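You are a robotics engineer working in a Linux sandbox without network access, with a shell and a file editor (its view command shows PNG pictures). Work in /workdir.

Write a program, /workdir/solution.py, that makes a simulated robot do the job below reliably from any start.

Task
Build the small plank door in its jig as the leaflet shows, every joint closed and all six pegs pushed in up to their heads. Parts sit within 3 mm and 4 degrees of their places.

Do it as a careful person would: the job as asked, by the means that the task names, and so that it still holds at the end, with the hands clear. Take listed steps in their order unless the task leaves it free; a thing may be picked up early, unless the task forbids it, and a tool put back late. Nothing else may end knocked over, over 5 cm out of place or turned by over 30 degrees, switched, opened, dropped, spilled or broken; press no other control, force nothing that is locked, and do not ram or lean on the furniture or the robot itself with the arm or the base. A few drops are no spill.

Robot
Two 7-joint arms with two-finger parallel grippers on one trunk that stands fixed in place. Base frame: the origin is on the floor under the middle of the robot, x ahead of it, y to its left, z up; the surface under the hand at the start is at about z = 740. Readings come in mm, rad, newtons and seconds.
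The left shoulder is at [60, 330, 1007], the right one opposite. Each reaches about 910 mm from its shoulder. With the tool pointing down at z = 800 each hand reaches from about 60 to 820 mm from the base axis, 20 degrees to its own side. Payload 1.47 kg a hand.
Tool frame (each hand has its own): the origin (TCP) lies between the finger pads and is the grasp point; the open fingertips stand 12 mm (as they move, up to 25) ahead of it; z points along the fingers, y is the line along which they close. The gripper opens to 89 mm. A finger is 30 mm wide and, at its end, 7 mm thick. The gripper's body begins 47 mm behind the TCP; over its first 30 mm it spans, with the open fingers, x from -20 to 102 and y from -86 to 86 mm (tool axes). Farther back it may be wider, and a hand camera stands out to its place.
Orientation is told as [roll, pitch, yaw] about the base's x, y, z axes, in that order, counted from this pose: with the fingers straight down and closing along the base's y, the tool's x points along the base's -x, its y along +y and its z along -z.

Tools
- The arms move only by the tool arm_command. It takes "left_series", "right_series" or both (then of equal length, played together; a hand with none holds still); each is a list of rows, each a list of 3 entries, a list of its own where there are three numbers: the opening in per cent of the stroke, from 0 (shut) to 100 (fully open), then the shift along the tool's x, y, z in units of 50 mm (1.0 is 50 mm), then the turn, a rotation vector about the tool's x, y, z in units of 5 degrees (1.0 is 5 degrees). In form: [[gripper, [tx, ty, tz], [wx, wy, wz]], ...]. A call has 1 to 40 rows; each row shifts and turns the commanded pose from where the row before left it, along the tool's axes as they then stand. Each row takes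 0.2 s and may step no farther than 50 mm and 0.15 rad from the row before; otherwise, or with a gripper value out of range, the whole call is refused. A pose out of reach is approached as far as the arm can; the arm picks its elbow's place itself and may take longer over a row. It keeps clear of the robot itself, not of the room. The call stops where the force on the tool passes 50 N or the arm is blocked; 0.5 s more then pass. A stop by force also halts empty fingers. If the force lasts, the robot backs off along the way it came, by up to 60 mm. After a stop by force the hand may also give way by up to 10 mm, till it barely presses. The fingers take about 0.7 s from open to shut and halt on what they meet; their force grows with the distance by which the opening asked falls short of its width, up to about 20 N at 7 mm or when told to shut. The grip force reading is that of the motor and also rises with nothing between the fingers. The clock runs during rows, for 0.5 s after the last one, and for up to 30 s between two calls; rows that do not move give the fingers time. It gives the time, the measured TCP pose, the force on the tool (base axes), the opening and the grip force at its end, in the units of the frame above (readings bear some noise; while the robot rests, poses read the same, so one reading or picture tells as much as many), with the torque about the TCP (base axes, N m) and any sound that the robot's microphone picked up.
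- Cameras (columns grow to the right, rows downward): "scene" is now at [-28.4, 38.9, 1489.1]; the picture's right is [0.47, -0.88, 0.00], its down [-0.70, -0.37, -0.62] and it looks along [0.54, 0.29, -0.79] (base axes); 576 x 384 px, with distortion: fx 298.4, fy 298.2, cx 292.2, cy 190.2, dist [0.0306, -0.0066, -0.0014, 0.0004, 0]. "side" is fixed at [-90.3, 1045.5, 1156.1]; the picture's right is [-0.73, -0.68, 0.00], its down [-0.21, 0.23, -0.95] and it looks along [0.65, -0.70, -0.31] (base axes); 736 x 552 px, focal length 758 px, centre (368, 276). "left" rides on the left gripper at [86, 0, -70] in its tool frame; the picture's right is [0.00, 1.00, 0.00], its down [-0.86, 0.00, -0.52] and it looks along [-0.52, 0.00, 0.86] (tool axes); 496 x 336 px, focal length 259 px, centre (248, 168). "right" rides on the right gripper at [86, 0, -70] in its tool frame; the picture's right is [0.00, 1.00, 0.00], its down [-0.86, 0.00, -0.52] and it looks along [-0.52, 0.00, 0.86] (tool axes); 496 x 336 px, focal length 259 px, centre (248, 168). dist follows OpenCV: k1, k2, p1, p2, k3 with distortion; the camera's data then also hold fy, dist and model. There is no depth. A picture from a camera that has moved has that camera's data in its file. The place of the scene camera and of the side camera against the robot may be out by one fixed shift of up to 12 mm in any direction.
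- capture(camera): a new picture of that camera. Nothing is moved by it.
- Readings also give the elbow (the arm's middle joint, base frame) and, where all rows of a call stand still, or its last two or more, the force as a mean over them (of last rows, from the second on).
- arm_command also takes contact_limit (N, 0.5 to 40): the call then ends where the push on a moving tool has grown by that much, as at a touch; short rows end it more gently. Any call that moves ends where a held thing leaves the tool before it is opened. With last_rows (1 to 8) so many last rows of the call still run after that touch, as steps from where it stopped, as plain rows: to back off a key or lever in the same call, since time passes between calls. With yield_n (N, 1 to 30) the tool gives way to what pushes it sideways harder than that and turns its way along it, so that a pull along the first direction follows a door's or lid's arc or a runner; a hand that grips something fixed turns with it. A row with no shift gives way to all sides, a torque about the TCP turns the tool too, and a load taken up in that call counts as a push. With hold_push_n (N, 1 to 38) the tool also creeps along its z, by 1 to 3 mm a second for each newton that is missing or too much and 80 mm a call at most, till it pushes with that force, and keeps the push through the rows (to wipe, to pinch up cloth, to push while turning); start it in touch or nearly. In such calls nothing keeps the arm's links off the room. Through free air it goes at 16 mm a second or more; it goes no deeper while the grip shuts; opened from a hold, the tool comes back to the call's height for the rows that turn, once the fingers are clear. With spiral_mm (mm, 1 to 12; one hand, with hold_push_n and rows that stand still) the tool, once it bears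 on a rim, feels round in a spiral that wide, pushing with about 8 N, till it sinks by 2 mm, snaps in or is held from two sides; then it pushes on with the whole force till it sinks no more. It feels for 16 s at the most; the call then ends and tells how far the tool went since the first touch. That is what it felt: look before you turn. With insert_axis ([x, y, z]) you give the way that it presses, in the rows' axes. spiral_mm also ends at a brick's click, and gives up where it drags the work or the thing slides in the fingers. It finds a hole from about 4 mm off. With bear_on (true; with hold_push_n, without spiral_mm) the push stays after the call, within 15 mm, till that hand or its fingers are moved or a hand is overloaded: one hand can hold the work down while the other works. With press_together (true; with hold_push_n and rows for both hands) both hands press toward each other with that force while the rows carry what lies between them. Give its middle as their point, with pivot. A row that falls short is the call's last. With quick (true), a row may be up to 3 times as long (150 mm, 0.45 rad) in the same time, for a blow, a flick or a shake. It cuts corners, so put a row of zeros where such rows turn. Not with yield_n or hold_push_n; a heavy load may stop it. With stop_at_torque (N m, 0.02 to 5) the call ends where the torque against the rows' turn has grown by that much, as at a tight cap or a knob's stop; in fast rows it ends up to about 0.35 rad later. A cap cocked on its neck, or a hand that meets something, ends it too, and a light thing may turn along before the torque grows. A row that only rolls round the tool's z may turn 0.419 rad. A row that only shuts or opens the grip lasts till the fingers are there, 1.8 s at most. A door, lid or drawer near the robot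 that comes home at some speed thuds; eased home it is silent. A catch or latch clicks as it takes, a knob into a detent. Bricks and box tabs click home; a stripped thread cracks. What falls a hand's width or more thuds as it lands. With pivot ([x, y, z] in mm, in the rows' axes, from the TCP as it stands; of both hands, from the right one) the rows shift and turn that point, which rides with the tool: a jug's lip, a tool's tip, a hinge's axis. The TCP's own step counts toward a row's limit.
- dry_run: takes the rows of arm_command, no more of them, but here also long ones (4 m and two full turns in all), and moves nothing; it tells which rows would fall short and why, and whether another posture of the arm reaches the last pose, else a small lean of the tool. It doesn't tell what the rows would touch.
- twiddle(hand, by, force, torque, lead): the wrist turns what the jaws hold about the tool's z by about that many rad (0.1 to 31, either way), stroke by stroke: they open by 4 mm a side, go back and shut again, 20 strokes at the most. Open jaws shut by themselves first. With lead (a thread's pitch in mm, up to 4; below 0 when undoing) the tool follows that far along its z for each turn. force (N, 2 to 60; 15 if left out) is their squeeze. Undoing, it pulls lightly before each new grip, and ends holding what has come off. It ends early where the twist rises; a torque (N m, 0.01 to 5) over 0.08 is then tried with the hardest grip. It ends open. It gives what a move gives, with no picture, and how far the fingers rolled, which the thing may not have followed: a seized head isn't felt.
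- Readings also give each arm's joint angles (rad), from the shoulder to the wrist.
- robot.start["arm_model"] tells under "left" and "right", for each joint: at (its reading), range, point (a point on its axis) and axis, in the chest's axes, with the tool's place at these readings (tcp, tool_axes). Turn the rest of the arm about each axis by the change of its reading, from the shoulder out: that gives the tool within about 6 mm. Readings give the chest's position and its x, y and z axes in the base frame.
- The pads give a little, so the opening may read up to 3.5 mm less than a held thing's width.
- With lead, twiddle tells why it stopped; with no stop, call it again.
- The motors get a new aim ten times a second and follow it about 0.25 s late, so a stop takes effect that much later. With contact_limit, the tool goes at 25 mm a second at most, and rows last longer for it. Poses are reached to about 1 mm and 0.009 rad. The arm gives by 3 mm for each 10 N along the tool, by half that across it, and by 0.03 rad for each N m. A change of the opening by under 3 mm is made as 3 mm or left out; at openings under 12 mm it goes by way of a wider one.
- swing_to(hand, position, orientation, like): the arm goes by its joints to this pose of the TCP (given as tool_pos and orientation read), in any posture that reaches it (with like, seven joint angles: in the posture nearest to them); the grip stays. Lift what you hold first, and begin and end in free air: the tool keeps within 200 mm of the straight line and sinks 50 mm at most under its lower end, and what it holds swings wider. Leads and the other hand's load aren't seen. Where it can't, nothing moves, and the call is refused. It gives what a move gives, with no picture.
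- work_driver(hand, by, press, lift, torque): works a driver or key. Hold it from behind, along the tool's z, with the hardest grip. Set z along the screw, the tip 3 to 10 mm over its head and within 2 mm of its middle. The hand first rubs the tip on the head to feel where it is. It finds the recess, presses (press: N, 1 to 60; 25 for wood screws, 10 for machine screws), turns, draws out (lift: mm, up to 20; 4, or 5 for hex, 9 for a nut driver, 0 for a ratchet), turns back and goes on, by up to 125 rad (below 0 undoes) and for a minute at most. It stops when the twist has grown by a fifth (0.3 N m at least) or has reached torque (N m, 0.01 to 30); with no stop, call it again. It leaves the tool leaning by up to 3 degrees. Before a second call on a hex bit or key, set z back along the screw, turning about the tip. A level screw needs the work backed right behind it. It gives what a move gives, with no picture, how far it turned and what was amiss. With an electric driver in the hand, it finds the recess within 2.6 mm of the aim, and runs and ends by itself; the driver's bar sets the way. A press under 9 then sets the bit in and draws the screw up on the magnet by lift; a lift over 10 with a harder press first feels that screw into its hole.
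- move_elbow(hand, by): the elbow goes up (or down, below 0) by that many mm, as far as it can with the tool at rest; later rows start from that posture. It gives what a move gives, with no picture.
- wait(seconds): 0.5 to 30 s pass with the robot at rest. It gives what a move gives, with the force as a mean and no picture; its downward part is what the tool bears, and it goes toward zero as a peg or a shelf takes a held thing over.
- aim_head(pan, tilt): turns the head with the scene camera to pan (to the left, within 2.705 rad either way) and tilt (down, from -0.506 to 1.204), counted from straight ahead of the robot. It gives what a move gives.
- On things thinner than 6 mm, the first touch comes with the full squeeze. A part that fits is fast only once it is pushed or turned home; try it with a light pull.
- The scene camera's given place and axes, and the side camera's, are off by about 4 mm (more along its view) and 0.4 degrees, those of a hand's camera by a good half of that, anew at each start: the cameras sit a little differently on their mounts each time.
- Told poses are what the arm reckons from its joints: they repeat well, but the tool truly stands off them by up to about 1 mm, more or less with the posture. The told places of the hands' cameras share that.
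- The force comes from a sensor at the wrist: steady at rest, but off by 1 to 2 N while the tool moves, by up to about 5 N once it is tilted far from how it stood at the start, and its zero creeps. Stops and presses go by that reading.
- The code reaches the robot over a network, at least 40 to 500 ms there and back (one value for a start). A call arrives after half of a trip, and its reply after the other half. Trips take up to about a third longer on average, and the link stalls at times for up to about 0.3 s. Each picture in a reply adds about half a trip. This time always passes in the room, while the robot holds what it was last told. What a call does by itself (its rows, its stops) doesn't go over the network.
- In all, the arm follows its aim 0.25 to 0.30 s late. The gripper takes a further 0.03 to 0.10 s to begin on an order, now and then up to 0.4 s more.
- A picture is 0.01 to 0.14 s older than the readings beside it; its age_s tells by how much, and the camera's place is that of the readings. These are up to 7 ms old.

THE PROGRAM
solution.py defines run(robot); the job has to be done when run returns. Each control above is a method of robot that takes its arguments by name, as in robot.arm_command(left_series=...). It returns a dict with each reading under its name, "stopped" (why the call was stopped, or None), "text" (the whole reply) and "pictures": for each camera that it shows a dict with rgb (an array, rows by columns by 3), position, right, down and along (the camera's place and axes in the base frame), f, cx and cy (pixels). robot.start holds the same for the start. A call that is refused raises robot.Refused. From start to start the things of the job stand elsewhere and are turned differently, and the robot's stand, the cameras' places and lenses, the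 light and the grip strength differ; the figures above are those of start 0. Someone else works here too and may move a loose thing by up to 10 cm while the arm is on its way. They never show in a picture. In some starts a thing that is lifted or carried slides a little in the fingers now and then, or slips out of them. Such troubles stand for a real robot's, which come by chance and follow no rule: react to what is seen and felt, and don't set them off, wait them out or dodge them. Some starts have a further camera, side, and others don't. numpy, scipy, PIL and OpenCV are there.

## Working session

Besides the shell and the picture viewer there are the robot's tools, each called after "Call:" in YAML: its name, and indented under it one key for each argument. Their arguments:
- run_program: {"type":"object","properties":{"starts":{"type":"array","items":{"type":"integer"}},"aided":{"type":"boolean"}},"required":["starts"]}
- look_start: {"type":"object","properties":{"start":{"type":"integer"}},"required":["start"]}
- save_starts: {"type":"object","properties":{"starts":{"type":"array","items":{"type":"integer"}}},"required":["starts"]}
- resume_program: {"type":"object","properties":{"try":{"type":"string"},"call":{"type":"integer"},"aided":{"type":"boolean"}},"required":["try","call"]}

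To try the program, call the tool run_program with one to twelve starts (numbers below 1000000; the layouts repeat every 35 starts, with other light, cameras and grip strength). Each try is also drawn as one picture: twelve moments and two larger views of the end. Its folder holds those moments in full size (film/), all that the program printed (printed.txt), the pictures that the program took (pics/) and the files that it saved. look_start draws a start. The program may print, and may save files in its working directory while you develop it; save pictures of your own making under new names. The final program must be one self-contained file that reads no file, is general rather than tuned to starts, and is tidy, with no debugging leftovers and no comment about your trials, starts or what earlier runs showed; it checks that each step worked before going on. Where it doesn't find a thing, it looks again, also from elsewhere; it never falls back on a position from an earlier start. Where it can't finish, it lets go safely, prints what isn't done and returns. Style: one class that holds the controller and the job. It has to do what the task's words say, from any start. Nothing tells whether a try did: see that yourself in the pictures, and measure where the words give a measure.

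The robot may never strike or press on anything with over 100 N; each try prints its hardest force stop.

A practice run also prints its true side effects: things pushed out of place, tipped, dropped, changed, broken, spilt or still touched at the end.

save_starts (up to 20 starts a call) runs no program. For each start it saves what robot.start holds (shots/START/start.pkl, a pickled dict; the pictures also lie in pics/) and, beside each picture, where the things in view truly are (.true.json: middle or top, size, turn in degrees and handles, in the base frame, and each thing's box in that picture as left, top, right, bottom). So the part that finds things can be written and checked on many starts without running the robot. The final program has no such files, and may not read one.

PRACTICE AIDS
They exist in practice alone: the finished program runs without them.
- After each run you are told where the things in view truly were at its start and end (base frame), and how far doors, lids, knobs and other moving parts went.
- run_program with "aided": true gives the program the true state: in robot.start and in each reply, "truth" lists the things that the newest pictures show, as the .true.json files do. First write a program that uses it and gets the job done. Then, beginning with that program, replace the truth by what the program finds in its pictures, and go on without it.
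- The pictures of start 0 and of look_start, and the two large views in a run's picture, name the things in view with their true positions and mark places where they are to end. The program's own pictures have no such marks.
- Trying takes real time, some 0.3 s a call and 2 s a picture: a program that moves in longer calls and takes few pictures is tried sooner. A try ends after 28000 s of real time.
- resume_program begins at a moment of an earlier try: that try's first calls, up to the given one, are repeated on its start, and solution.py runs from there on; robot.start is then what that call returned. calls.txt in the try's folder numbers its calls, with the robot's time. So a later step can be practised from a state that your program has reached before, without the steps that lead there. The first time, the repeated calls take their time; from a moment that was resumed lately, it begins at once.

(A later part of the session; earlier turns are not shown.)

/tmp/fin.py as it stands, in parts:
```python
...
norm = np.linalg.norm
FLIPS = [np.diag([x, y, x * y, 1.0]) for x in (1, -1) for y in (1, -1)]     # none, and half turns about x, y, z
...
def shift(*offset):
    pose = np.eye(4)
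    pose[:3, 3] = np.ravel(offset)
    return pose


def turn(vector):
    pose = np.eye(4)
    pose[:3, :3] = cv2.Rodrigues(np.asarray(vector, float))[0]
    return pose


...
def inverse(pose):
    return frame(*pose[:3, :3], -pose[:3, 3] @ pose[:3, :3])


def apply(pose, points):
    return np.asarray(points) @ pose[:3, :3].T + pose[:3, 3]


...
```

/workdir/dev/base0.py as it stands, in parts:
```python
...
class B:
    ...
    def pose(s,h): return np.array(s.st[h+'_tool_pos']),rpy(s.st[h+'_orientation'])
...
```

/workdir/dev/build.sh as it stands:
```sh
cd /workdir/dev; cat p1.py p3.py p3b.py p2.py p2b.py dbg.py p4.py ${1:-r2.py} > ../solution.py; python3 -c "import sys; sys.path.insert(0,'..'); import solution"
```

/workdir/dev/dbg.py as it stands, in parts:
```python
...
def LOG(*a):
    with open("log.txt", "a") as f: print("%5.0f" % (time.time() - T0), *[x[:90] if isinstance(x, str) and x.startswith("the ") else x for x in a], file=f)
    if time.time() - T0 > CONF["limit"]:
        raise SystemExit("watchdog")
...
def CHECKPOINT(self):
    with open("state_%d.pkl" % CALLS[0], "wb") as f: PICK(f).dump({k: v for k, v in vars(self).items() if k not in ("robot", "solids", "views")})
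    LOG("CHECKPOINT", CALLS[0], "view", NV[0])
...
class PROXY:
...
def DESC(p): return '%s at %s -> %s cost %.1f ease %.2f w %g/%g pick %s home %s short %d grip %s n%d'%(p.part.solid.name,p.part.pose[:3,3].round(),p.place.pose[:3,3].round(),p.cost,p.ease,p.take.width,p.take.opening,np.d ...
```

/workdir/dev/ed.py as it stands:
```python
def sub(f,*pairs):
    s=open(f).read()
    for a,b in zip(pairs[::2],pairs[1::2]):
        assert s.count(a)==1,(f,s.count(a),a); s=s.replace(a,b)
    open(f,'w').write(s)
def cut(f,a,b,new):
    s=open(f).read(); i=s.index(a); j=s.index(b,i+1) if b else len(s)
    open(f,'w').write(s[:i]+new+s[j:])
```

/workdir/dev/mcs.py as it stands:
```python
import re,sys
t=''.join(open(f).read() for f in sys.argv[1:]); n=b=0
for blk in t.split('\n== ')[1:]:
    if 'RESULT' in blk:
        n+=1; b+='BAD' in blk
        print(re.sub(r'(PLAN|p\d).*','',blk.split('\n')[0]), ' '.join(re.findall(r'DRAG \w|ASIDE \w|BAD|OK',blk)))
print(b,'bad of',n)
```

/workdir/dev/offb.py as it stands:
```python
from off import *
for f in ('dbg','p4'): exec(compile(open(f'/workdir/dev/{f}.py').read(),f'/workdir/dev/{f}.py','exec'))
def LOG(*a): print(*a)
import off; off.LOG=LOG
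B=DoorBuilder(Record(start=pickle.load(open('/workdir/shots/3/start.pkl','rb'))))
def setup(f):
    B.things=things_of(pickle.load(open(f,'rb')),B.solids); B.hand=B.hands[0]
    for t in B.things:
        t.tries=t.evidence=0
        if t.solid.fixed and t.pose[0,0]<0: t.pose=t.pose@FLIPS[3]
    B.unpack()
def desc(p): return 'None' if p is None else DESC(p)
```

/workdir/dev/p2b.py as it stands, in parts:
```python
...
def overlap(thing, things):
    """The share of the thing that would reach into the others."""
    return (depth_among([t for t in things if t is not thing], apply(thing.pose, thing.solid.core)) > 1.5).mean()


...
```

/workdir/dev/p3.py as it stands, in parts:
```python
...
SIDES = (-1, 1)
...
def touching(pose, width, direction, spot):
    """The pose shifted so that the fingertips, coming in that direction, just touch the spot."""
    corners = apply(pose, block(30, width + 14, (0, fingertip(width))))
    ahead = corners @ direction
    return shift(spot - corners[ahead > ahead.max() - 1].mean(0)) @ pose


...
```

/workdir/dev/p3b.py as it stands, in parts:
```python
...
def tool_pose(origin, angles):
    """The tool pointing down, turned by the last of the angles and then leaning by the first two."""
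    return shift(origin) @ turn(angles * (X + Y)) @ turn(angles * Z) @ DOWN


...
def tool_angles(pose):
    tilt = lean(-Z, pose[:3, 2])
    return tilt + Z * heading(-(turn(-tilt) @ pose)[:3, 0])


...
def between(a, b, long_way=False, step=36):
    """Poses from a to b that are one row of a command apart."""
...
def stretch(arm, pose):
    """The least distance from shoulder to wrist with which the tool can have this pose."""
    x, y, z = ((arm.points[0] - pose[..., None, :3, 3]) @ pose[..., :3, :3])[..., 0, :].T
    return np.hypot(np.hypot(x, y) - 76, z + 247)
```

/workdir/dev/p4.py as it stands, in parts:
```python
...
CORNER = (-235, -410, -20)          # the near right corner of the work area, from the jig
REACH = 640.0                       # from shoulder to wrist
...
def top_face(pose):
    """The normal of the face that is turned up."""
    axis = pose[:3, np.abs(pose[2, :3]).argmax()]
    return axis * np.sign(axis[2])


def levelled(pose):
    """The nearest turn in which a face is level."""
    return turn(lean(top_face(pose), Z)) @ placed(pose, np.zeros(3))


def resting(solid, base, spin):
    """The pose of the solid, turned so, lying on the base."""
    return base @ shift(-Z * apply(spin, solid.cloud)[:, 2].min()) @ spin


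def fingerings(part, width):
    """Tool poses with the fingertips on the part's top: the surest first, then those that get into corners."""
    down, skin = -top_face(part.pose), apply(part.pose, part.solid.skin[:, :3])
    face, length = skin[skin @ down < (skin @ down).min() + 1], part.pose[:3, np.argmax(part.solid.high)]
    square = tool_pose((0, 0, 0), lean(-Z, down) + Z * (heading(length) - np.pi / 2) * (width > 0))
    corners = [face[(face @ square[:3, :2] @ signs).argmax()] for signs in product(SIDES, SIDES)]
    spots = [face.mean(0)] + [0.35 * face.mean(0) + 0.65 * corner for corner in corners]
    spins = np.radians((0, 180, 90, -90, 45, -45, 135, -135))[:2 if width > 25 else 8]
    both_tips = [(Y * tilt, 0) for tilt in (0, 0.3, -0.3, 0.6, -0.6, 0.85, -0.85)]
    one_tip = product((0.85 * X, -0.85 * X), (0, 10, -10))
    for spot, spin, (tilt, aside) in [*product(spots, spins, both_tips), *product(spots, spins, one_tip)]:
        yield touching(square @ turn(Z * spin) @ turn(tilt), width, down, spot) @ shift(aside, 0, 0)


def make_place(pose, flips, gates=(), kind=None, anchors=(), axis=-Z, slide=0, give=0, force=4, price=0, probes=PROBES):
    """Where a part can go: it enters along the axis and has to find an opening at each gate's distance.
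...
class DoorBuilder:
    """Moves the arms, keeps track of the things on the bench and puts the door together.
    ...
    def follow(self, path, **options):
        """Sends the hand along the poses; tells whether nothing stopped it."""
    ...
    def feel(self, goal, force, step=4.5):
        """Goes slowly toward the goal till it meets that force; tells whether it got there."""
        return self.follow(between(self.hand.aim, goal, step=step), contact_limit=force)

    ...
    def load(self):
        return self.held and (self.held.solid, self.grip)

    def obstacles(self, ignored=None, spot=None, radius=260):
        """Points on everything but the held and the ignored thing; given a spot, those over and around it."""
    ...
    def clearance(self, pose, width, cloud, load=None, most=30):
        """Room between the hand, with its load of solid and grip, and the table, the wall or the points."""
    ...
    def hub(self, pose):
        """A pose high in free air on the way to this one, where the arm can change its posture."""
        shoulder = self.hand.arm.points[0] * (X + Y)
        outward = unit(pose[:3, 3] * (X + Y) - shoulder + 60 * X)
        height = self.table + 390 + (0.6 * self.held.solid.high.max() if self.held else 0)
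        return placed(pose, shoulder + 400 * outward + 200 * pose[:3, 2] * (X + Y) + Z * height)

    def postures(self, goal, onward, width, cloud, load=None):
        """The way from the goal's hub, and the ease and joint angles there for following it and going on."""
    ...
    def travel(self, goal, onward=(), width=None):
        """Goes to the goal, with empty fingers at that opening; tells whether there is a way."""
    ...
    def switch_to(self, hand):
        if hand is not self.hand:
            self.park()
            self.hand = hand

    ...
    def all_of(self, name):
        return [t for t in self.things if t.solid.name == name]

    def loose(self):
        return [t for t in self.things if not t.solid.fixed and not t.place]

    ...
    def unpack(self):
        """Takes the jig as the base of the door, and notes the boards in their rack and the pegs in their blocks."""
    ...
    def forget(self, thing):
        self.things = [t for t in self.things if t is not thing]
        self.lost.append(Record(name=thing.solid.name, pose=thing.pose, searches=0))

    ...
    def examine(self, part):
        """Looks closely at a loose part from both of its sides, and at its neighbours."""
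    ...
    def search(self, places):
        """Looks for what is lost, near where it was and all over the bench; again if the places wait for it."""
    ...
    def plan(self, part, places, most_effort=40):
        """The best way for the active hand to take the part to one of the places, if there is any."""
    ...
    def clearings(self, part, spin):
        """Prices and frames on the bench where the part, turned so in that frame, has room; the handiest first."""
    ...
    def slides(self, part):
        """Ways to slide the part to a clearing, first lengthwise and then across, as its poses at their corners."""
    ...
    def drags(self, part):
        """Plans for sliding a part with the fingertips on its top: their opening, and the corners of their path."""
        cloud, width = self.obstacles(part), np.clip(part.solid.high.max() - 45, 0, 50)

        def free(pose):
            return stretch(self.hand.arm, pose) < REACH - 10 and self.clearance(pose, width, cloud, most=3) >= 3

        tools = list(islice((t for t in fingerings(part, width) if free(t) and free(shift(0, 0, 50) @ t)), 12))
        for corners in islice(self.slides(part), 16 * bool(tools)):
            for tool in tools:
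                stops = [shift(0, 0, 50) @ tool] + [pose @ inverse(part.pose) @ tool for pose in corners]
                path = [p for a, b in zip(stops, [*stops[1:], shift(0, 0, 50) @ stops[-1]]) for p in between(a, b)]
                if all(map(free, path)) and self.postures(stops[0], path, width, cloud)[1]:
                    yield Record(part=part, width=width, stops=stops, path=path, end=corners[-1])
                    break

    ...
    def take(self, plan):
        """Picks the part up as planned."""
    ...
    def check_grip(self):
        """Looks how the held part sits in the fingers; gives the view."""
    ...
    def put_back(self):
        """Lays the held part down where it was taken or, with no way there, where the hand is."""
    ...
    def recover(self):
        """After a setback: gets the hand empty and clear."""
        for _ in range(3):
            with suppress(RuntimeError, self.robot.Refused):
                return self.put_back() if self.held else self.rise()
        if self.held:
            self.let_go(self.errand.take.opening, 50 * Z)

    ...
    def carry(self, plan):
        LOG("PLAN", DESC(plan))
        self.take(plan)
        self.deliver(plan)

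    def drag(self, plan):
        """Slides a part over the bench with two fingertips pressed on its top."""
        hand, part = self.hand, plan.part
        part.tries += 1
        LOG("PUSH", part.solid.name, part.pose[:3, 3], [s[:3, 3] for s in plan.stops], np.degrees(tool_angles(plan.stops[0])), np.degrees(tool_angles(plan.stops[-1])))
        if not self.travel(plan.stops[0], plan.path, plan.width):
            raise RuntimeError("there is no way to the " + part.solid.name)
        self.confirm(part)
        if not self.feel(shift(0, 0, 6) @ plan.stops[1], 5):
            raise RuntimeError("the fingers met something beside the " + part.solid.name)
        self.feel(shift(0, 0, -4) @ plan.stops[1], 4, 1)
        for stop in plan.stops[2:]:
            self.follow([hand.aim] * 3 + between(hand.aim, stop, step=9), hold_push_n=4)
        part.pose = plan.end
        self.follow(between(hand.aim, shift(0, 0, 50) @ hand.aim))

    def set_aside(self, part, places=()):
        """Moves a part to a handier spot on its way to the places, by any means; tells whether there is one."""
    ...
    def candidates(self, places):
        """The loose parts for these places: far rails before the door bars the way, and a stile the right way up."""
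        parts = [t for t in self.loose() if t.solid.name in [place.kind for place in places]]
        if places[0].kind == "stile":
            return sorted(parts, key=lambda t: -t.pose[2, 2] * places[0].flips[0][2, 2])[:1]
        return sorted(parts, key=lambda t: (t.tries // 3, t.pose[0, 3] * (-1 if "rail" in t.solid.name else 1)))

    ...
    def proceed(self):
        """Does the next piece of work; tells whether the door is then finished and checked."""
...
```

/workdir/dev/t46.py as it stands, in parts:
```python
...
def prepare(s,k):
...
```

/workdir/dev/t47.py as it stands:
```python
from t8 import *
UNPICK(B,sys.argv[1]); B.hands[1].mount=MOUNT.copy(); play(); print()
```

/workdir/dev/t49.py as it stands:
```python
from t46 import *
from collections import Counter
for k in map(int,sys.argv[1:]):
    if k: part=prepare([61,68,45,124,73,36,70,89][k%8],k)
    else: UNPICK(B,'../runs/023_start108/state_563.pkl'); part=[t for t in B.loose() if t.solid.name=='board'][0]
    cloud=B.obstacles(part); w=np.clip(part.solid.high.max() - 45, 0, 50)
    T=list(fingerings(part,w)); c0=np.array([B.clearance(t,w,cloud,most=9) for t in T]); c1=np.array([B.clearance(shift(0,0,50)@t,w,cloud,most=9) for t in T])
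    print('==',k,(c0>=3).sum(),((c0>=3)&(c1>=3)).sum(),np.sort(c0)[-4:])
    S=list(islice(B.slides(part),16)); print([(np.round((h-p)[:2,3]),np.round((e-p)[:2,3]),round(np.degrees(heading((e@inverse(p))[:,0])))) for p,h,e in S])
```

```bash
cd /workdir/dev; python3 - <<'E'
from ed import sub
sub('p4.py','''    both_tips = [(Y * tilt, 0) for tilt in (0, 0.3, -0.3, 0.6, -0.6, 0.85, -0.85)]
    one_tip = product((0.85 * X, -0.85 * X), (0, 10, -10))
    for spot, spin, (tilt, aside) in [*product(spots, spins, both_tips), *product(spots, spins, one_tip)]:
        yield touching(square @ turn(Z * spin) @ turn(tilt), width, down, spot) @ shift(aside, 0, 0)
''','''    for spot, spin, tilt in product(spots, spins, (0, 0.3, -0.3, 0.6, -0.6, 0.85, -0.85)):
        yield touching(square @ turn(Z * spin) @ turn(Y * tilt), width, down, spot)
    with_one_tip = random.uniform((-np.pi, 0.7, -11), (np.pi, 1.05, 11), (100, 3))
    for spot, (spin, tilt, aside), side in product(spots, with_one_tip, SIDES):
        yield touching(square @ turn(Z * spin) @ turn(X * tilt * side), width, down, spot) @ shift(aside, 0, 0)
''')
sub('p4.py','def fingerings(part, width):','def fingerings(part, width, random):')
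sub('p4.py','''        tools = list(islice((t for t in fingerings(part, width) if free(t) and free(shift(0, 0, 50) @ t)), 12))
''','''        tools = fingerings(part, width, self.random)
        tools = list(islice((tool for tool in tools if all(free(shift(Z * up) @ tool) for up in (0, 15, 50))), 12))
''')
sub('p4.py','''t.pose[0, 3] * (-1 if "rail" in t.solid.name else 1)))''','''t.pose[0, 3] * (1 if t.solid.name == "board" else -1)))''')
sub('p4.py','''"""The loose parts for these places: far rails before the door bars the way, and a stile the right way up."""''','''"""The loose parts for these places: far ones before the door bars the way, and a stile the right way up."""''')
sub('t49.py','fingerings(part,w)','fingerings(part,w,B.random)')
E
cat >> t49.py <<'E'
    T=[t for t,a,b in zip(T,c0,c1) if a>=3 and b>=3][:12]; c=Counter()
    for corners in S[:6]:
        for tool in T:
            stops = [shift(0, 0, 50) @ tool] + [pose @ inverse(part.pose) @ tool for pose in corners]
            path = [p for a, b in zip(stops, [*stops[1:], shift(0, 0, 50) @ stops[-1]]) for p in between(a, b)]
            way,po=B.postures(stops[0],path,w,cloud)
            c[round(min(B.clearance(p,w,cloud,most=3) for p in path)),way is not None,len(po)>0]+=1
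    print(c)
    if not S: C=B.clearings(part,levelled(part.pose)); print(part.pose,len(C),sorted(norm((b-part.pose)[:2,3]) for _,b in C)[:3],[(t.solid.name,t.pose[:3,3]) for t in B.loose()])
E
python3 t49.py 111 113 133 20 116 0 | grep -v "^\[(array"
```

```text
== 111 12 11 [4.54 4.57 4.82 5.61]
Counter({(3, False, False): 40, (2, False, False): 12, (3, True, False): 12, (-9, False, False): 1, (1, False, False): 1})
== 113 19 12 [4.37 4.76 4.82 4.98]
Counter({(3, False, False): 56, (0, False, False): 4, (-17, False, False): 3, (-1, False, False): 2, (-8, False, False): 2, (2, False, False): 2, (-11, False, False): 1, (-20, False, False): 1, (-5, False, False): 1})
== 133 1 1 [2.12 2.18 2.62 3.05]
Counter({(2, True, True): 6})
== 20 2 0 [2.39 2.68 3.28 3.61]
Counter()
== 116 0 0 [1.88 2.95 2.95 2.96]
Counter()
== 0 222 208 [9. 9. 9. 9.]
[]
Counter()
[[ -1.     0.01   0.01 683.8 ]
 [ -0.01  -1.    -0.01 208.43]
 [  0.01  -0.01   1.   786.25]
 [  0.     0.     0.     1.  ]] 0 [] [('stile', array([515.55, 203.87, 759.99])), ('peg', array([570.13, 502.23, 766.53])), ('peg', array([570.11, 540.23, 766.65])), ('peg', array([570.09, 578.23, 766.77])), ('peg', array([ 570.27, -118.01,  766.2 ])), ('peg', array([570.23, -80.01, 766.14])), ('peg', array([570.19, -42.01, 766.08])), ('board', array([683.8 , 208.43, 786.25]))]
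```

```bash
cd /workdir/dev; grep -n "CORNER" p4_0*.py p4.py | cut -c1-170; cat > t50.py <<'E'
from t8 import *
for s in (61,68,45,124,73,36,70,89):
    setup(sorted(glob.glob(f'../runs/*_start{s}/things.pkl'))[-1])
    print(s,[len(B.clearings(B.all_of('stile')[0],np.eye(4))) for _ in range(2)],[len(B.clearings(B.all_of('end rail')[0],turn(X*np.pi/2))) for _ in range(1)])
E
python3 t50.py; grep -h "PLAN stile" ../runs/*/log.txt | awk '{ for(i=1;i<=NF;i++) if($i=="cost" && $(i+1)>3) print }' | cut -c1-170 | tail -30
```

```text
p4_019.py:5:CORNER = (-235, -410, -20)          # the near right corner of the work area, from the jig
p4_019.py:649:            if room > 20 and (apply(base @ spin, solid.cloud) - self.jig.pose[:3, 3] > CORNER).all():
p4_020.py:5:CORNER = (-235, -410, -20)          # the near right corner of the work area, from the jig
p4_020.py:647:            if room > 20 and (apply(base @ spin, solid.cloud) - self.jig.pose[:3, 3] > CORNER).all():
p4_021.py:5:CORNER = (-235, -410, -20)          # the near right corner of the work area, from the jig
p4_021.py:649:            if room > 20 and (apply(base @ spin, solid.cloud) - self.jig.pose[:3, 3] > CORNER).all():
p4_022.py:5:CORNER = (-235, -410, -20)          # the near right corner of the work area, from the jig
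p4_022.py:651:            if room > 20 and (apply(base @ spin, solid.cloud) - self.jig.pose[:3, 3] > CORNER).all():
p4_023.py:5:CORNER = (-235, -410, -20)          # the near right corner of the work area, from the jig
p4_023.py:659:            if room > 20 and (apply(base @ spin, solid.cloud) - self.jig.pose[:3, 3] > CORNER).all():
p4_025.py:5:CORNER = (-235, -410, -20)          # the near right corner of the work area, from the jig
p4_025.py:663:            if room > 20 and (apply(base @ spin, solid.cloud) - self.jig.pose[:3, 3] > CORNER).all():
p4.py:5:CORNER = (-235, -410, -20)          # the near right corner of the work area, from the jig
p4.py:678:            if room > 20 and (apply(base @ spin, solid.cloud) - self.jig.pose[:3, 3] > CORNER).all():
61 [0, 0] [0]
68 [0, 0] [0]
45 [0, 0] [0]
124 [0, 0] [0]
73 [0, 0] [0]
36 [0, 0] [0]
70 [0, 0] [0]
89 [0, 0] [0]
 1163 PLAN stile at [412. 243. 751.] -> [622. 239. 950.] cost 4.3 ease 0.92 w 40/54 pick [-0. -0. 89.] home [ -0. -90. -90.] short 0 grip [-30. -66.  -0.] n50
 1006 PLAN stile at [374. 229. 751.] -> [622. 240. 949.] cost 4.8 ease 0.67 w 40/54 pick [ 0. -0. 85.] home [ -0. -90. -90.] short 0 grip [-30. -67.   0.] n49
 1036 PLAN stile at [265. 277. 751.] -> [522. 540. 809.] cost 11.7 ease 0.30 w 40/54 pick [20. -2. 83.] home [ -65.  -36. -145.] short 0 grip [34. 69.  6.] n45
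 1314 PLAN stile at [401. 321. 751.] -> [521. 340. 949.] cost 7.4 ease 0.04 w 40/54 pick [ -0.   0. -89.] home [ -0. -90.  90.] short 0 grip [-29. -99.   0.] n53
 1512 PLAN stile at [402. 323. 751.] -> [521. 340. 949.] cost 7.8 ease 0.04 w 40/54 pick [ 0.  1. 92.] home [  0. -90. -90.] short 0 grip [-28. -99.  -0.] n53
  989 PLAN stile at [517. 218. 751.] -> [622. 240. 950.] cost 4.3 ease 1.00 w 40/54 pick [-0.  0. 85.] home [ -0. -90. -90.] short 0 grip [-30. -67.   0.] n49
```

```bash
cd /workdir/dev; python3 - <<'E'
from ed import sub
sub('p4.py','CORNER = (-235, -410, -20)          #','CORNER = (-235, -410)               #')
sub('p4.py','(apply(base @ spin, solid.cloud) - self.jig.pose[:3, 3] > CORNER).all()','(apply(base @ spin, solid.cloud)[:, :2] - self.jig.pose[:2, 3] > CORNER).all()')
sub('p4.py','''        def free(pose):
            return stretch(self.hand.arm, pose) < REACH - 10 and self.clearance(pose, width, cloud, most=3) >= 3

        tools = fingerings(part, width, self.random)
        tools = list(islice((tool for tool in tools if all(free(shift(Z * up) @ tool) for up in (0, 15, 50))), 12))
''','''        def free(pose, room=2):
            return stretch(self.hand.arm, pose) < REACH - 10 and self.clearance(pose, width, cloud, most=room) >= room

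        tools = list(islice((tool for tool in fingerings(part, width, self.random)
                             if all(free(shift(Z * up) @ tool, 3 + up / 20) for up in (0, 50, 100))), 12))
''')
E
python3 t47.py ../runs/025_start151/state_879.pkl;  python3 t47.py ../runs/023_start108/state_563.pkl
timeout 170 python3 t46.py 105 107 109 110 111 113 114 115 116 117 > /tmp/a.txt & timeout 170 python3 t46.py 121 123 124 129 131 133 135 136 12 20 > /tmp/b.txt; wait; python3 mcs.py /tmp/a.txt /tmp/b.txt
```

```text
PLAN none peg [597.37 270.03 757.87]

  DRAG left peg [array([577., 265.]), array([577., 265.]), array([497., 208.])] [-54. -27.  28.] [-51. -26.  27.] (15s) p1.00/0(0s) 
PLAN none board [683.8  208.43 786.25]

  DRAG left board [array([675., 208.]), array([675., 208.]), array([592., 227.])] [   1.  -48. -179.] [   1.  -49. -179.] (13s) 
  board at [600. 227. 772.] -> [722. 325. 901.] cost 1.5 ease 0.62 w 8/22 pick [-40. -1. 91.] home [-40. -0. 90.] short 16 grip [ 0. -28. 31.] n24 (1s) s0.72/0(0s) p0.95/0(2s) p1.00/0(2s) p1.00/0(1s) p0.29/0(1s) p0.29/0(1s) p1.00/0(3s) 
105 jig [573. 289.] at [-39. -54.  19.] yaw -106  DRAG l OK
107 jig [672. 240.] at [ -25. -141.   19.] yaw -100  DRAG l OK
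109 jig [622. 289.] at [-37. 178.  19.] yaw 90  DRAG l OK
110 jig [521. 340.] at [-20.   6.  19.] yaw 76  BAD
111 jig [672. 239.] at [-32. 139.  19.] yaw -141  BAD
113 jig [573. 289.] at [-35. -21.  19.] yaw 179  BAD
114 jig [622. 240.] at [ -37. -173.   19.] yaw -66  DRAG l OK
115 jig [672. 240.] at [-34. -47.  19.] yaw -102  DRAG l OK
116 jig [721. 240.] at [-19. 229.   5.] yaw -172  BAD
117 jig [622. 289.] at [-31. -56.  19.] yaw -115  DRAG l OK
121 jig [573. 289.] at [-36.  49.  19.] yaw 105  DRAG l OK
123 jig [672. 240.] at [-22.   7.  19.] yaw -92  BAD
124 jig [721. 240.] at [-39.  85.  19.] yaw 73  DRAG l OK
129 jig [573. 289.] at [-28. 149.  19.] yaw -53  DRAG l OK
131 jig [672. 240.] at [-22. 149.  19.] yaw 71  DRAG l OK
133 jig [622. 289.] at [-36.  51.  19.] yaw -94  DRAG l OK
135 jig [672. 239.] at [ -37. -114.   19.] yaw 144  DRAG l OK
136 jig [522. 240.] at [ -35. -129.   19.] yaw 94  DRAG l OK
12 jig [721. 240.] at [-51. -78.   5.] yaw -97  DRAG l OK
20 jig [721. 240.] at [-33. -20.  19.] yaw -136  BAD
6 bad of 20
```

```bash
cd /workdir/dev; cat > r4.py <<'E'


def run(robot):
    B = DoorBuilder(PROXY(robot))
    try:
        B.switch_to(B.hands[0]); hand = B.hand
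        B.things = [Record(solid=B.solids[n], pose=p, place=None, tries=0, evidence=0) for n, p in pickle.load(open("/workdir/runs/025_start143/things.pkl", "rb"))]
        B.unpack()
        for use in (True, False):
            tool = touching(tool_pose((0, 0, 0), Z * -np.pi / 2) @ turn(X * -0.85), 0, -Z, np.array([450, 560, B.table]))
            if tool[0, 2] < 0: tool = touching(tool_pose((0, 0, 0), Z * -np.pi / 2) @ turn(X * 0.85), 0, -Z, np.array([450, 560, B.table]))
            end = shift(-60, 0, 0) @ tool
            LOG("go", B.travel(shift(0, 0, 50) @ tool, between(shift(0, 0, 50) @ tool, tool) + between(tool, end), 0))
            B.feel(shift(0, 0, 6) @ tool, 5); B.feel(shift(0, 0, -4) @ tool, 4, 1)
            more = dict(insert_axis=list(-hand.aim[2, :3])) if use else {}
            try:
                for k in range(3): B.follow([hand.aim] * 3 + between(hand.aim, shift(-20, 0, 2 * use) @ hand.aim, step=9), hold_push_n=4, **more)
            except robot.Refused as e: LOG("REFUSED", str(e), 0)
            B.follow(between(hand.aim, shift(0, 0, 50) @ hand.aim))
    except BaseException:
        open("log.txt", "a").write(traceback.format_exc())
E
python3 -c "
import pickle
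for n,p in pickle.load(open('/workdir/runs/025_start143/things.pkl','rb')): print(n,p[:3,3].round())"; sh build.sh r4.py
```

```text
jig [723. 240. 740.]
stand [722. 541. 740.]
peg block [579. 541. 740.]
peg block [581. -80. 740.]
full rack [723. -80. 740.]
leaflet [919. 337. 740.]
stile [643. 302. 760.]
stile [516. 204. 760.]
middle rail [474. 628. 751.]
end rail [667. 688. 751.]
end rail [827. 413. 754.]
```

```bash
cd /workdir/dev; sed -i 's/450, 560/470, 465/g' r4.py; sh build.sh r4.py; cat > t49.py <<'E'
from t46 import *
for k in map(int,sys.argv[1:]):
    part=prepare([61,68,45,124,73,36,70,89][k%8],k); cloud=B.obstacles(part); w=0
    T=[t for t in fingerings(part,w,B.random) if all(B.clearance(shift(Z*up)@t,w,cloud)>=3+up/20 for up in (0,50,100))]
    S=list(islice(B.slides(part),16)); print('==',k,len(T),len(S))
    for tool in T[:8]:
        r=[]
        for corners in S[:4]:
            stops = [shift(0, 0, 50) @ tool] + [pose @ inverse(part.pose) @ tool for pose in corners]
            path = [p for a, b in zip(stops, [*stops[1:], shift(0, 0, 50) @ stops[-1]]) for p in between(a, b)]
            way,po=B.postures(stops[0],path,w,cloud); r.append((round(min(B.clearance(p,w,cloud,most=3) for p in path)),way is not None,len(po)))
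        print(np.degrees(tool_angles(tool)).round(),np.array([B.clearance(shift(Z*up)@tool,w,cloud) for up in range(0,260,25)]).round(),r)
E
python3 t49.py 111 113 116
```

```text
== 111 0 16
== 113 0 16
== 116 6 16
[  8.  51. -98.] [ 3.  6.  9. 12. 12. 12. 16. 24. 25. 25. 27.] [(-30, False, 0), (-30, False, 0), (-45, False, 0), (-35, False, 0)]
[  7. -44.  99.] [ 4.  6.  8. 14. 12.  6. 14. 25. 25. 25. 26.] [(-6, True, 26), (-6, True, 26), (-6, True, 26), (-6, True, 23)]
[ -0. -53. -91.] [ 3.  7.  9. 19. 15. 15. 23. 26. 26. 27. 27.] [(-17, True, 34), (-17, True, 34), (-17, True, 34), (-17, True, 12)]
[  1.  47. -91.] [ 5.  8.  9. 15. 15. 15. 15. 26. 26. 27. 27.] [(-34, False, 0), (-34, False, 0), (-44, False, 0), (-27, False, 0)]
[  7. -44.  99.] [ 3.  6.  8. 14. 14. 10. 17. 25. 25. 25. 25.] [(-6, True, 28), (-6, True, 28), (-6, True, 27), (-6, True, 25)]
[  1.  47. -91.] [ 4.  6.  8. 13. 13. 14. 14. 25. 25. 26. 26.] [(-40, False, 0), (-40, False, 0), (-46, False, 0), (-28, False, 0)]
```

Call:
run_program:
  starts: [143]

```text
start 143: the program ran to its end; ended at 62 s after 28 calls; force stops 0; side effects: none; picture: runs/026_start143/film.png
truly, at the start (base frame, mm): 
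truly, at the end (base frame, mm):
```

```bash
cd /workdir; cat runs/026_start143/log.txt | cut -c1-260 | tail -40
```

```text
    3    text every row is in reach
    6    move [ 280. -520. 1110.] miss [ 0.03  0.28 -0.2  -0.11  0.    0.06] F [ 0.1  0.3 -0.1] [-0.04  0.02  0.  ] 88.9   [ 0.1  -0.75 -0.49  2.16 -0.33  1.66 -2.55]
    7    swing [-2.08  0.74  2.05  2.19 -0.97  0.58  2.  ] [-2.09  0.73  2.05  2.19 -0.96  0.57  1.99]
    8    text every row is in reach
   10    move [456.44 465.   811.1 ] miss [-0.1   0.22 -0.81 -0.    0.24  0.09] F [0.1 0.3 0.1] [-0.05  0.05 -0.03] 0.0   [-2.21  1.21  1.29  2.66 -2.44  0.44  2.6 ]
   11    move [456.44 465.   811.1 ] miss [-0.2  -0.   -0.61 -0.    0.24  0.09] F [0.1 0.5 0. ] [-0.07  0.03 -0.05] 0.0   [-2.21  1.21  1.29  2.66 -2.44  0.44  2.6 ]
   11 go True
   12    move [456.44 465.   767.1 ] miss [-0.3  -0.01 -0.47 -0.    0.16  0.16] F [0.  0.  0.4] [-0.02  0.07  0.01] 0.0 {'contact_limit': 5}  [-2.19  1.37  1.15  2.62 -2.58  0.51  2.54]
   13    text stopped in row 10 (left hand): the force on the tool changed by as much as was asked; the commanded pose now lies on the row's line, as far along as the tool got
   13    move [456.44 465.   757.1 ] miss [ 0.02 -3.39  2.5  -0.    0.16  0.16] F [0.  0.  0.4] [-0.01  0.03  0.03] 0.0 {'contact_limit': 4} stopped in row 10 (left hand): the force on the tool changed [-2.18  1.39  1.13  2.62 -2.59  0.51  2.54]
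   15    move [436.8 465.  763.3] miss [-0.2   1.91 -2.07  0.11 -0.08 -0.09] F [0.9 0.6 3.1] [0.06 0.06 0.04] 0.0 {'hold_push_n': 4, 'insert_axis': [np.float64(0.003999733321215405), np.float64(-0.751274183411105), np.float64(0.6599785183016315)]}  [-2.25  1.3
   16    move [417.03 465.   763.49] miss [-0.32  4.47 -3.08 -0.   -0.    0.  ] F [0.1 0.3 0.4] [-0.05  0.08 -0.03] 0.0 {'hold_push_n': 4, 'insert_axis': [np.float64(0.003999733321215405), np.float64(-0.751274183411105), np.float64(0.6599785183016315)]}  [-2.3
   18    move [396.34 464.98 761.09] miss [-0.36  7.45 -7.56 -0.   -0.    0.  ] F [0.2 0.3 0.4] [-0.04  0.09 -0.04] 0.0 {'hold_push_n': 4, 'insert_axis': [np.float64(0.003999733321215405), np.float64(-0.751274183411105), np.float64(0.6599785183016315)]}  [-2.3
   18    move [397.1 465.3 800.5] miss [ 0.8   0.42  0.17 -0.    0.09 -0.08] F [-0.1  0.3 -0.1] [-0.06  0.02 -0.04] 0.0   [-2.46  1.19  1.22  2.79 -2.5   0.35  2.48]
   20    move [ 588.97  458.38 1129.87] miss [ 1.47 -1.26  0.89 -0.14  0.01  0.02] F [-0.1  0.5  0.6] [-0.07  0.08 -0.05] 0.0   [-2.06  0.81  2.04  2.18 -1.02  0.63  1.52]
   21    swing [-2.08  0.74  2.05  2.19 -0.97  0.58  2.  ] [-2.09  0.72  2.05  2.19 -0.96  0.57  1.99]
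   21    text every row is in reach
   23    move [456.44 465.   811.1 ] miss [ 0.4  -0.   -0.61  0.11 -0.07 -0.09] F [-0.1  0.3  0.3] [-0.05  0.06 -0.04] 0.0   [-2.21  1.21  1.29  2.66 -2.44  0.45  2.61]
   24    move [456.44 465.   811.1 ] miss [ 0.3  -0.23 -0.41  0.11 -0.07 -0.09] F [0.  0.4 0.2] [-0.07  0.06 -0.05] 0.0   [-2.21  1.21  1.29  2.66 -2.44  0.45  2.61]
   24 go True
   26    move [456.44 465.   767.1 ] miss [-0.3  -0.01 -0.47  0.11 -0.15 -0.02] F [-0.3  0.4  0.5] [-0.06  0.05 -0.04] 0.0 {'contact_limit': 5}  [-2.19  1.37  1.15  2.62 -2.58  0.51  2.55]
   27    text stopped in row 10 (left hand): the force on the tool changed by as much as was asked; the commanded pose now lies on the row's line, as far along as the tool got
   27    move [456.44 465.   757.1 ] miss [-0.21 -3.32  2.43  0.11 -0.15 -0.02] F [0.1 0.4 0.6] [-0.04  0.07 -0.02] 0.0 {'contact_limit': 4} stopped in row 10 (left hand): the force on the tool changed [-2.18  1.39  1.13  2.62 -2.6   0.51  2.55]
   31    move [436.8 465.2 761.2] miss [ 1.55 -6.88 -7.94  0.86  0.15 -0.43] F [ 4.9  1.9 17.1] [ 0.01 -0.06  0.  ] 0.0 {'hold_push_n': 4}  [-2.22  1.39  1.11  2.64 -2.64  0.49  2.54]
   34    move [427.3 463.6 761.3] miss [ 0.87 -3.49 -6.59  0.8   0.11  0.13] F [ 9.7  1.9 21.5] [-0.06 -0.35  0.07] 0.0 {'hold_push_n': 4}  [-2.28  1.39  1.08  2.66 -2.68  0.47  2.53]
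   36    move [414.6 462.7 759.8] miss [ -2.38  10.19 -10.38  -1.65  -0.14   0.27] F [ 0.1 -0.2  0.4] [-0.01  0.08  0.02] 0.0 {'hold_push_n': 4}  [-2.32  1.37  1.04  2.68 -2.7   0.45  2.51]
   38    move [415.7 465.1 795.3] miss [ 1.    0.18  0.51 -0.   -0.    0.  ] F [ 0.3 -0.2  1. ] [0.   0.17 0.03] 0.0   [-2.38  1.23  1.21  2.75 -2.51  0.41  2.51]
```

```bash
cd /workdir/dev; python3 - <<'E'
from ed import sub
sub('p4.py','''        tools = list(islice((tool for tool in fingerings(part, width, self.random)
                             if all(free(shift(Z * up) @ tool, 3 + up / 20) for up in (0, 50, 100))), 12))
''','''        tools = list(islice((tool for tool in fingerings(part, width, self.random)
                             if free(tool, 3) and all(free(shift(Z * up) @ tool, 5.2) for up in (50, 100))), 12))
''')
sub('p4.py','''        for stop in plan.stops[2:]:
            self.follow([hand.aim] * 3 + between(hand.aim, stop, step=9), hold_push_n=4)
''','''        down = (-top_face(part.pose) @ hand.aim[:3, :3]).tolist()
        for stop in plan.stops[2:]:
            self.follow([hand.aim] * 3 + between(hand.aim, stop, step=9), hold_push_n=4, insert_axis=down)
''')
E
cat > r5.py <<'E'


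def run(robot):
    B = DoorBuilder(PROXY(robot))
    try:
        B.proceed(); rng = np.random.default_rng(int(os.getcwd().split("start")[-1]))
        door = lambda n: [Record(solid=B.solids[p.kind], pose=p.pose @ p.flips[0], place=True, tries=0, evidence=0, virtual=1) for p in sum(B.steps[:n], [])]
        for name in ("peg", "peg", "board"):
            B.things = [t for t in B.things if not hasattr(t, "virtual")]
            part = min([t for t in B.all_of(name) if not t.tries and t.pose[2, 3] > 763], key=lambda t: t.pose[0, 3])
            for _ in range(30):
                if name == "peg":
                    pose = resting(part.solid, B.jig.pose @ shift(rng.uniform(-33, -29), rng.choice([-150, -25, 25, 150]), 14) @ turn(Z * (rng.choice([-1.57, 1.57]) + rng.normal() * 0.1)), turn(Y * 0.05))
                else:
                    pose = resting(part.solid, B.jig.pose @ shift(rng.choice([-75, 75]), rng.uniform(-200, 50), 0) @ turn(Z * rng.normal() * 0.3), turn(Y * 0.6 * rng.choice([-1, 1])))
                if overlap(Record(solid=part.solid, pose=pose), B.things) == 0 and (plan := B.plan(part, [make_place(pose, FLIPS[:1] if name == "peg" else FLIPS)])): break
            else: LOG("NOPLACE"); continue
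            try: B.examine(part); B.carry(plan)
            except RuntimeError as e: LOG("SETUP", e); B.recover()
            B.travel(B.hub(B.hand.aim))
            if name == "board": B.forget(part)
            B.things += door(-1 if name == "peg" else 3); places = B.steps[-1][1:2] if name == "peg" else B.steps[3]
            for n in range(5):
                CHECKPOINT(B)
                try:
                    B.switch_to(B.hands[0])
                    if B.lost:
                        for e in B.lost: e.searches = 0
                        B.search(places)
                        if B.lost: continue
                        part = B.all_of(name)[-1]
                    B.examine(part)
                    if plan := B.plan(part, places):
                        LOG("PLAN", DESC(plan)); B.take(plan); B.check_grip(); LOG("GOT", name, n); B.put_back(); part.place = True; break
                    if not B.set_aside(part, places): LOG("STUCK", part.pose[:3, 3])
                except RuntimeError as e: LOG("SETBACK", e); B.recover()
            else: LOG("GAVE UP", name)
            B.lost = []
    except BaseException:
        open("log.txt", "a").write(traceback.format_exc())
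E
sh build.sh r5.py; echo '{"limit":800,"text":1}' > conf.json
```

```text
(no output)
```

Call:
run_program:
  starts: [131,134,137,145,152]

```text
start 131: the program ran to its end; ended at 889 s after 352 calls; force stops 0; side effects: none; picture: runs/027_start131/film.png
truly, at the start (base frame, mm): door stile middle [428.0, 247.0, 760.0], turned -87.0 degrees; door stile middle [313.0, 270.0, 760.0], turned -99.0 degrees; end rail middle [646.0, 350.0, 751.0], turned 8.0 degrees; middle rail middle [592.0, 765.0, 751.0], turned 180.0 degrees; end rail middle [514.0, 771.0, 751.0], turned 160.0 degrees; door board middle [462.0, -80.0, 781.0], turned -90.0 degrees; door board middle [502.0, -80.0, 781.0], turned -90.0 degrees; door board middle [542.0, -80.0, 781.0], turned -90.0 degrees; door board middle [582.0, -80.0, 781.0], turned -90.0 degrees; oak peg middle [370.0, 579.0, 767.0], turned -90.0 degrees; oak peg middle [370.0, 541.0, 767.0], turned -90.0 degrees; oak peg middle [370.0, 503.0, 767.0], turned -90.0 degrees; oak peg middle [370.0, -41.0, 767.0], turned -90.0 degrees; oak peg middle [370.0, -79.0, 767.0], turned -90.0 degrees; oak peg middle [370.0, -117.0, 767.0], turned -90.0 degrees; brass lever middle [470.0, -249.0, 759.0], turned -90.0 degrees
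truly, at the end (base frame, mm): door stile middle [428.0, 247.0, 760.0], turned -87.0 degrees; door stile middle [313.0, 270.0, 760.0], turned -99.0 degrees; end rail middle [646.0, 350.0, 751.0], turned 8.0 degrees; middle rail middle [592.0, 765.0, 751.0], turned 180.0 degrees; end rail middle [514.0, 771.0, 751.0], turned 160.0 degrees; door board middle [627.0, 153.0, 744.0], turned 92.0 degrees; door board middle [502.0, -80.0, 781.0], turned -90.0 degrees; door board middle [542.0, -80.0, 781.0], turned -90.0 degrees; door board middle [582.0, -80.0, 781.0], turned -90.0 degrees; oak peg middle [489.0, 215.0, 759.0], turned -175.0 degrees; oak peg middle [491.0, 391.0, 759.0], turned -164.0 degrees; oak peg middle [370.0, 503.0, 767.0], turned -90.0 degrees; oak peg middle [370.0, -41.0, 767.0], turned -90.0 degrees; oak peg middle [370.0, -79.0, 767.0], turned -90.0 degrees; oak peg middle [370.0, -117.0, 767.0], turned -90.0 degrees; door leaflet middle [807.0, 361.0, 873.0], turned -93.0 degrees

start 134: the program ran to its end; ended at 804 s after 310 calls; force stops 0; side effects: none; picture: runs/027_start134/film.png
truly, at the start (base frame, mm): door stile middle [478.0, 315.0, 760.0], turned 88.0 degrees; door stile middle [407.0, 260.0, 760.0], turned -90.0 degrees; end rail middle [694.0, 719.0, 751.0], turned 108.0 degrees; middle rail middle [426.0, 716.0, 751.0], turned 92.0 degrees; end rail middle [347.0, 495.0, 751.0], turned -180.0 degrees; door board middle [512.0, -30.0, 781.0], turned -90.0 degrees; door board middle [552.0, -30.0, 781.0], turned -90.0 degrees; door board middle [592.0, -30.0, 781.0], turned -90.0 degrees; door board middle [632.0, -30.0, 781.0], turned -90.0 degrees; oak peg middle [420.0, 629.0, 767.0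], turned -90.0 degrees; oak peg middle [420.0, 591.0, 767.0], turned -90.0 degrees; oak peg middle [420.0, 553.0, 767.0], turned -90.0 degrees; oak peg middle [420.0, 9.0, 767.0], turned -90.0 degrees; oak peg middle [420.0, -29.0, 767.0], turned -90.0 degrees; oak peg middle [420.0, -67.0, 767.0], turned -90.0 degrees; brass lever middle [520.0, -199.0, 759.0], turned -90.0 degrees
truly, at the end (base frame, mm): door stile middle [478.0, 315.0, 760.0], turned 88.0 degrees; door stile middle [407.0, 260.0, 760.0], turned -90.0 degrees; end rail middle [694.0, 719.0, 751.0], turned 108.0 degrees; middle rail middle [426.0, 716.0, 751.0], turned 92.0 degrees; end rail middle [347.0, 495.0, 751.0], turned -180.0 degrees; door board middle [701.0, 217.0, 744.0], turned 102.0 degrees; door board middle [552.0, -30.0, 781.0], turned -90.0 degrees; door board middle [592.0, -30.0, 781.0], turned -90.0 degrees; door board middle [632.0, -30.0, 781.0], turned -90.0 degrees; oak peg middle [540.0, 140.0, 759.0], turned -7.0 degrees; oak peg middle [539.0, 441.0, 759.0], turned -176.0 degrees; oak peg middle [420.0, 553.0, 767.0], turned -90.0 degrees; oak peg middle [420.0, 9.0, 767.0], turned -90.0 degrees; oak peg middle [420.0, -29.0, 767.0], turned -90.0 degrees; oak peg middle [420.0, -67.0, 767.0], turned -90.0 degrees; door leaflet middle [822.0, 411.0, 873.0], turned -76.0 degrees

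start 137: the program ran to its end; ended at 722 s after 265 calls; force stops 0; side effects: none; picture: runs/027_start137/film.png
truly, at the start (base frame, mm): door stile middle [511.0, 235.0, 760.0], turned -91.0 degrees; door stile middle [404.0, 266.0, 760.0], turned -86.0 degrees; end rail middle [742.0, 406.0, 751.0], turned -146.0 degrees; middle rail middle [402.0, 639.0, 751.0], turned 154.0 degrees; end rail middle [532.0, 726.0, 751.0], turned 136.0 degrees; door board middle [562.0, -80.0, 781.0], turned -90.0 degrees; door board middle [602.0, -80.0, 781.0], turned -90.0 degrees; door board middle [642.0, -80.0, 781.0], turned -90.0 degrees; door board middle [682.0, -80.0, 781.0], turned -90.0 degrees; oak peg middle [470.0, 579.0, 767.0], turned -90.0 degrees; oak peg middle [470.0, 541.0, 767.0], turned -90.0 degrees; oak peg middle [470.0, 503.0, 767.0], turned -90.0 degrees; oak peg middle [470.0, -41.0, 767.0], turned -90.0 degrees; oak peg middle [470.0, -79.0, 767.0], turned -90.0 degrees; oak peg middle [470.0, -117.0, 767.0], turned -90.0 degrees; brass lever middle [570.0, -250.0, 759.0], turned -90.0 degrees
truly, at the end (base frame, mm): door stile middle [511.0, 235.0, 760.0], turned -91.0 degrees; door stile middle [404.0, 266.0, 760.0], turned -86.0 degrees; end rail middle [742.0, 406.0, 751.0], turned -146.0 degrees; middle rail middle [402.0, 639.0, 751.0], turned 154.0 degrees; end rail middle [532.0, 726.0, 751.0], turned 136.0 degrees; door board middle [551.0, 199.0, 761.0], turned 90.0 degrees; door board middle [602.0, -80.0, 781.0], turned -90.0 degrees; door board middle [642.0, -80.0, 781.0], turned -90.0 degrees; door board middle [682.0, -80.0, 781.0], turned -90.0 degrees; oak peg middle [470.0, 579.0, 767.0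], turned -90.0 degrees; oak peg middle [470.0, 541.0, 767.0], turned -90.0 degrees; oak peg middle [470.0, 503.0, 767.0], turned -90.0 degrees; oak peg middle [589.0, 214.0, 759.0], turned -177.0 degrees; oak peg middle [590.0, 390.0, 759.0], turned -177.0 degrees; oak peg middle [470.0, -117.0, 767.0], turned -90.0 degrees; dead bolt middle [422.0, -548.0, 747.0], turned -90.0 degrees

start 145: the program ran to its end; ended at 812 s after 326 calls; force stops 0; side effects: none; picture: runs/027_start145/film.png
truly, at the start (base frame, mm): door stile middle [468.0, 372.0, 760.0], turned 103.0 degrees; door stile middle [377.0, 340.0, 760.0], turned -90.0 degrees; end rail middle [314.0, 596.0, 751.0], turned 171.0 degrees; middle rail middle [770.0, 706.0, 761.0], turned 114.0 degrees; end rail middle [633.0, 699.0, 754.0], turned -102.0 degrees; door board middle [512.0, 20.0, 781.0], turned -90.0 degrees; door board middle [552.0, 20.0, 781.0], turned -90.0 degrees; door board middle [592.0, 20.0, 781.0], turned -90.0 degrees; door board middle [632.0, 20.0, 781.0], turned -90.0 degrees; oak peg middle [420.0, 679.0, 767.0], turned -90.0 degrees; oak peg middle [420.0, 641.0, 767.0], turned -90.0 degrees; oak peg middle [420.0, 603.0, 767.0], turned -90.0 degrees; oak peg middle [420.0, 59.0, 767.0], turned -90.0 degrees; oak peg middle [420.0, 21.0, 767.0], turned -90.0 degrees; oak peg middle [420.0, -17.0, 767.0], turned -90.0 degrees; brass lever middle [520.0, -150.0, 759.0], turned -90.0 degrees
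truly, at the end (base frame, mm): door stile middle [468.0, 372.0, 760.0], turned 103.0 degrees; door stile middle [377.0, 340.0, 760.0], turned -90.0 degrees; end rail middle [314.0, 596.0, 751.0], turned 171.0 degrees; middle rail middle [770.0, 706.0, 761.0], turned 114.0 degrees; end rail middle [633.0, 699.0, 754.0], turned -102.0 degrees; door board middle [479.0, 146.0, 752.0], turned -48.0 degrees; door board middle [552.0, 20.0, 781.0], turned -90.0 degrees; door board middle [592.0, 20.0, 781.0], turned -90.0 degrees; door board middle [632.0, 20.0, 781.0], turned -90.0 degrees; oak peg middle [539.0, 316.0, 759.0], turned -177.0 degrees; oak peg middle [540.0, 489.0, 759.0], turned -177.0 degrees; oak peg middle [420.0, 603.0, 767.0], turned -90.0 degrees; oak peg middle [420.0, 59.0, 767.0], turned -90.0 degrees; oak peg middle [420.0, 21.0, 767.0], turned -90.0 degrees; oak peg middle [420.0, -17.0, 767.0], turned -90.0 degrees; brass lever middle [520.0, -150.0, 759.0], turned -90.0 degrees

start 152: the program ran to its end; ended at 642 s after 275 calls; force stops 0; side effects: none; picture: runs/027_start152/film.png
truly, at the start (base frame, mm): door stile middle [455.0, 234.0, 760.0], turned -89.0 degrees; door stile middle [345.0, 225.0, 760.0], turned -87.0 degrees; end rail middle [472.0, 564.0, 754.0], turned -2.0 degrees; middle rail middle [608.0, 685.0, 751.0], turned 143.0 degrees; end rail middle [677.0, 488.0, 751.0], turned 162.0 degrees; door board middle [512.0, -80.0, 781.0], turned -90.0 degrees; door board middle [552.0, -80.0, 781.0], turned -90.0 degrees; door board middle [592.0, -80.0, 781.0], turned -90.0 degrees; door board middle [632.0, -80.0, 781.0], turned -90.0 degrees; oak peg middle [420.0, 579.0, 767.0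], turned -90.0 degrees; oak peg middle [420.0, 541.0, 767.0], turned -90.0 degrees; oak peg middle [420.0, 503.0, 767.0], turned -90.0 degrees; oak peg middle [420.0, -41.0, 767.0], turned -90.0 degrees; oak peg middle [420.0, -79.0, 767.0], turned -90.0 degrees; oak peg middle [420.0, -117.0, 767.0], turned -90.0 degrees; door leaflet middle [790.0, 246.0, 873.0], turned -92.0 degrees
truly, at the end (base frame, mm): door stile middle [455.0, 234.0, 760.0], turned -89.0 degrees; door stile middle [345.0, 225.0, 760.0], turned -87.0 degrees; end rail middle [472.0, 564.0, 754.0], turned -2.0 degrees; middle rail middle [608.0, 685.0, 751.0], turned 143.0 degrees; end rail middle [677.0, 488.0, 751.0], turned 162.0 degrees; door board middle [645.0, 219.0, 751.0], turned 88.0 degrees; door board middle [552.0, -80.0, 781.0], turned -90.0 degrees; door board middle [592.0, -80.0, 781.0], turned -90.0 degrees; door board middle [632.0, -80.0, 781.0], turned -90.0 degrees; oak peg middle [539.0, 390.0, 759.0], turned -177.0 degrees; oak peg middle [420.0, 541.0, 767.0], turned -90.0 degrees; oak peg middle [420.0, 503.0, 767.0], turned -90.0 degrees; oak peg middle [420.0, -41.0, 767.0], turned -90.0 degrees; oak peg middle [420.0, -79.0, 767.0], turned -90.0 degrees; oak peg middle [539.0, 263.0, 759.0], turned -7.0 degrees; door leaflet middle [790.0, 246.0, 873.0], turned -92.0 degrees
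```

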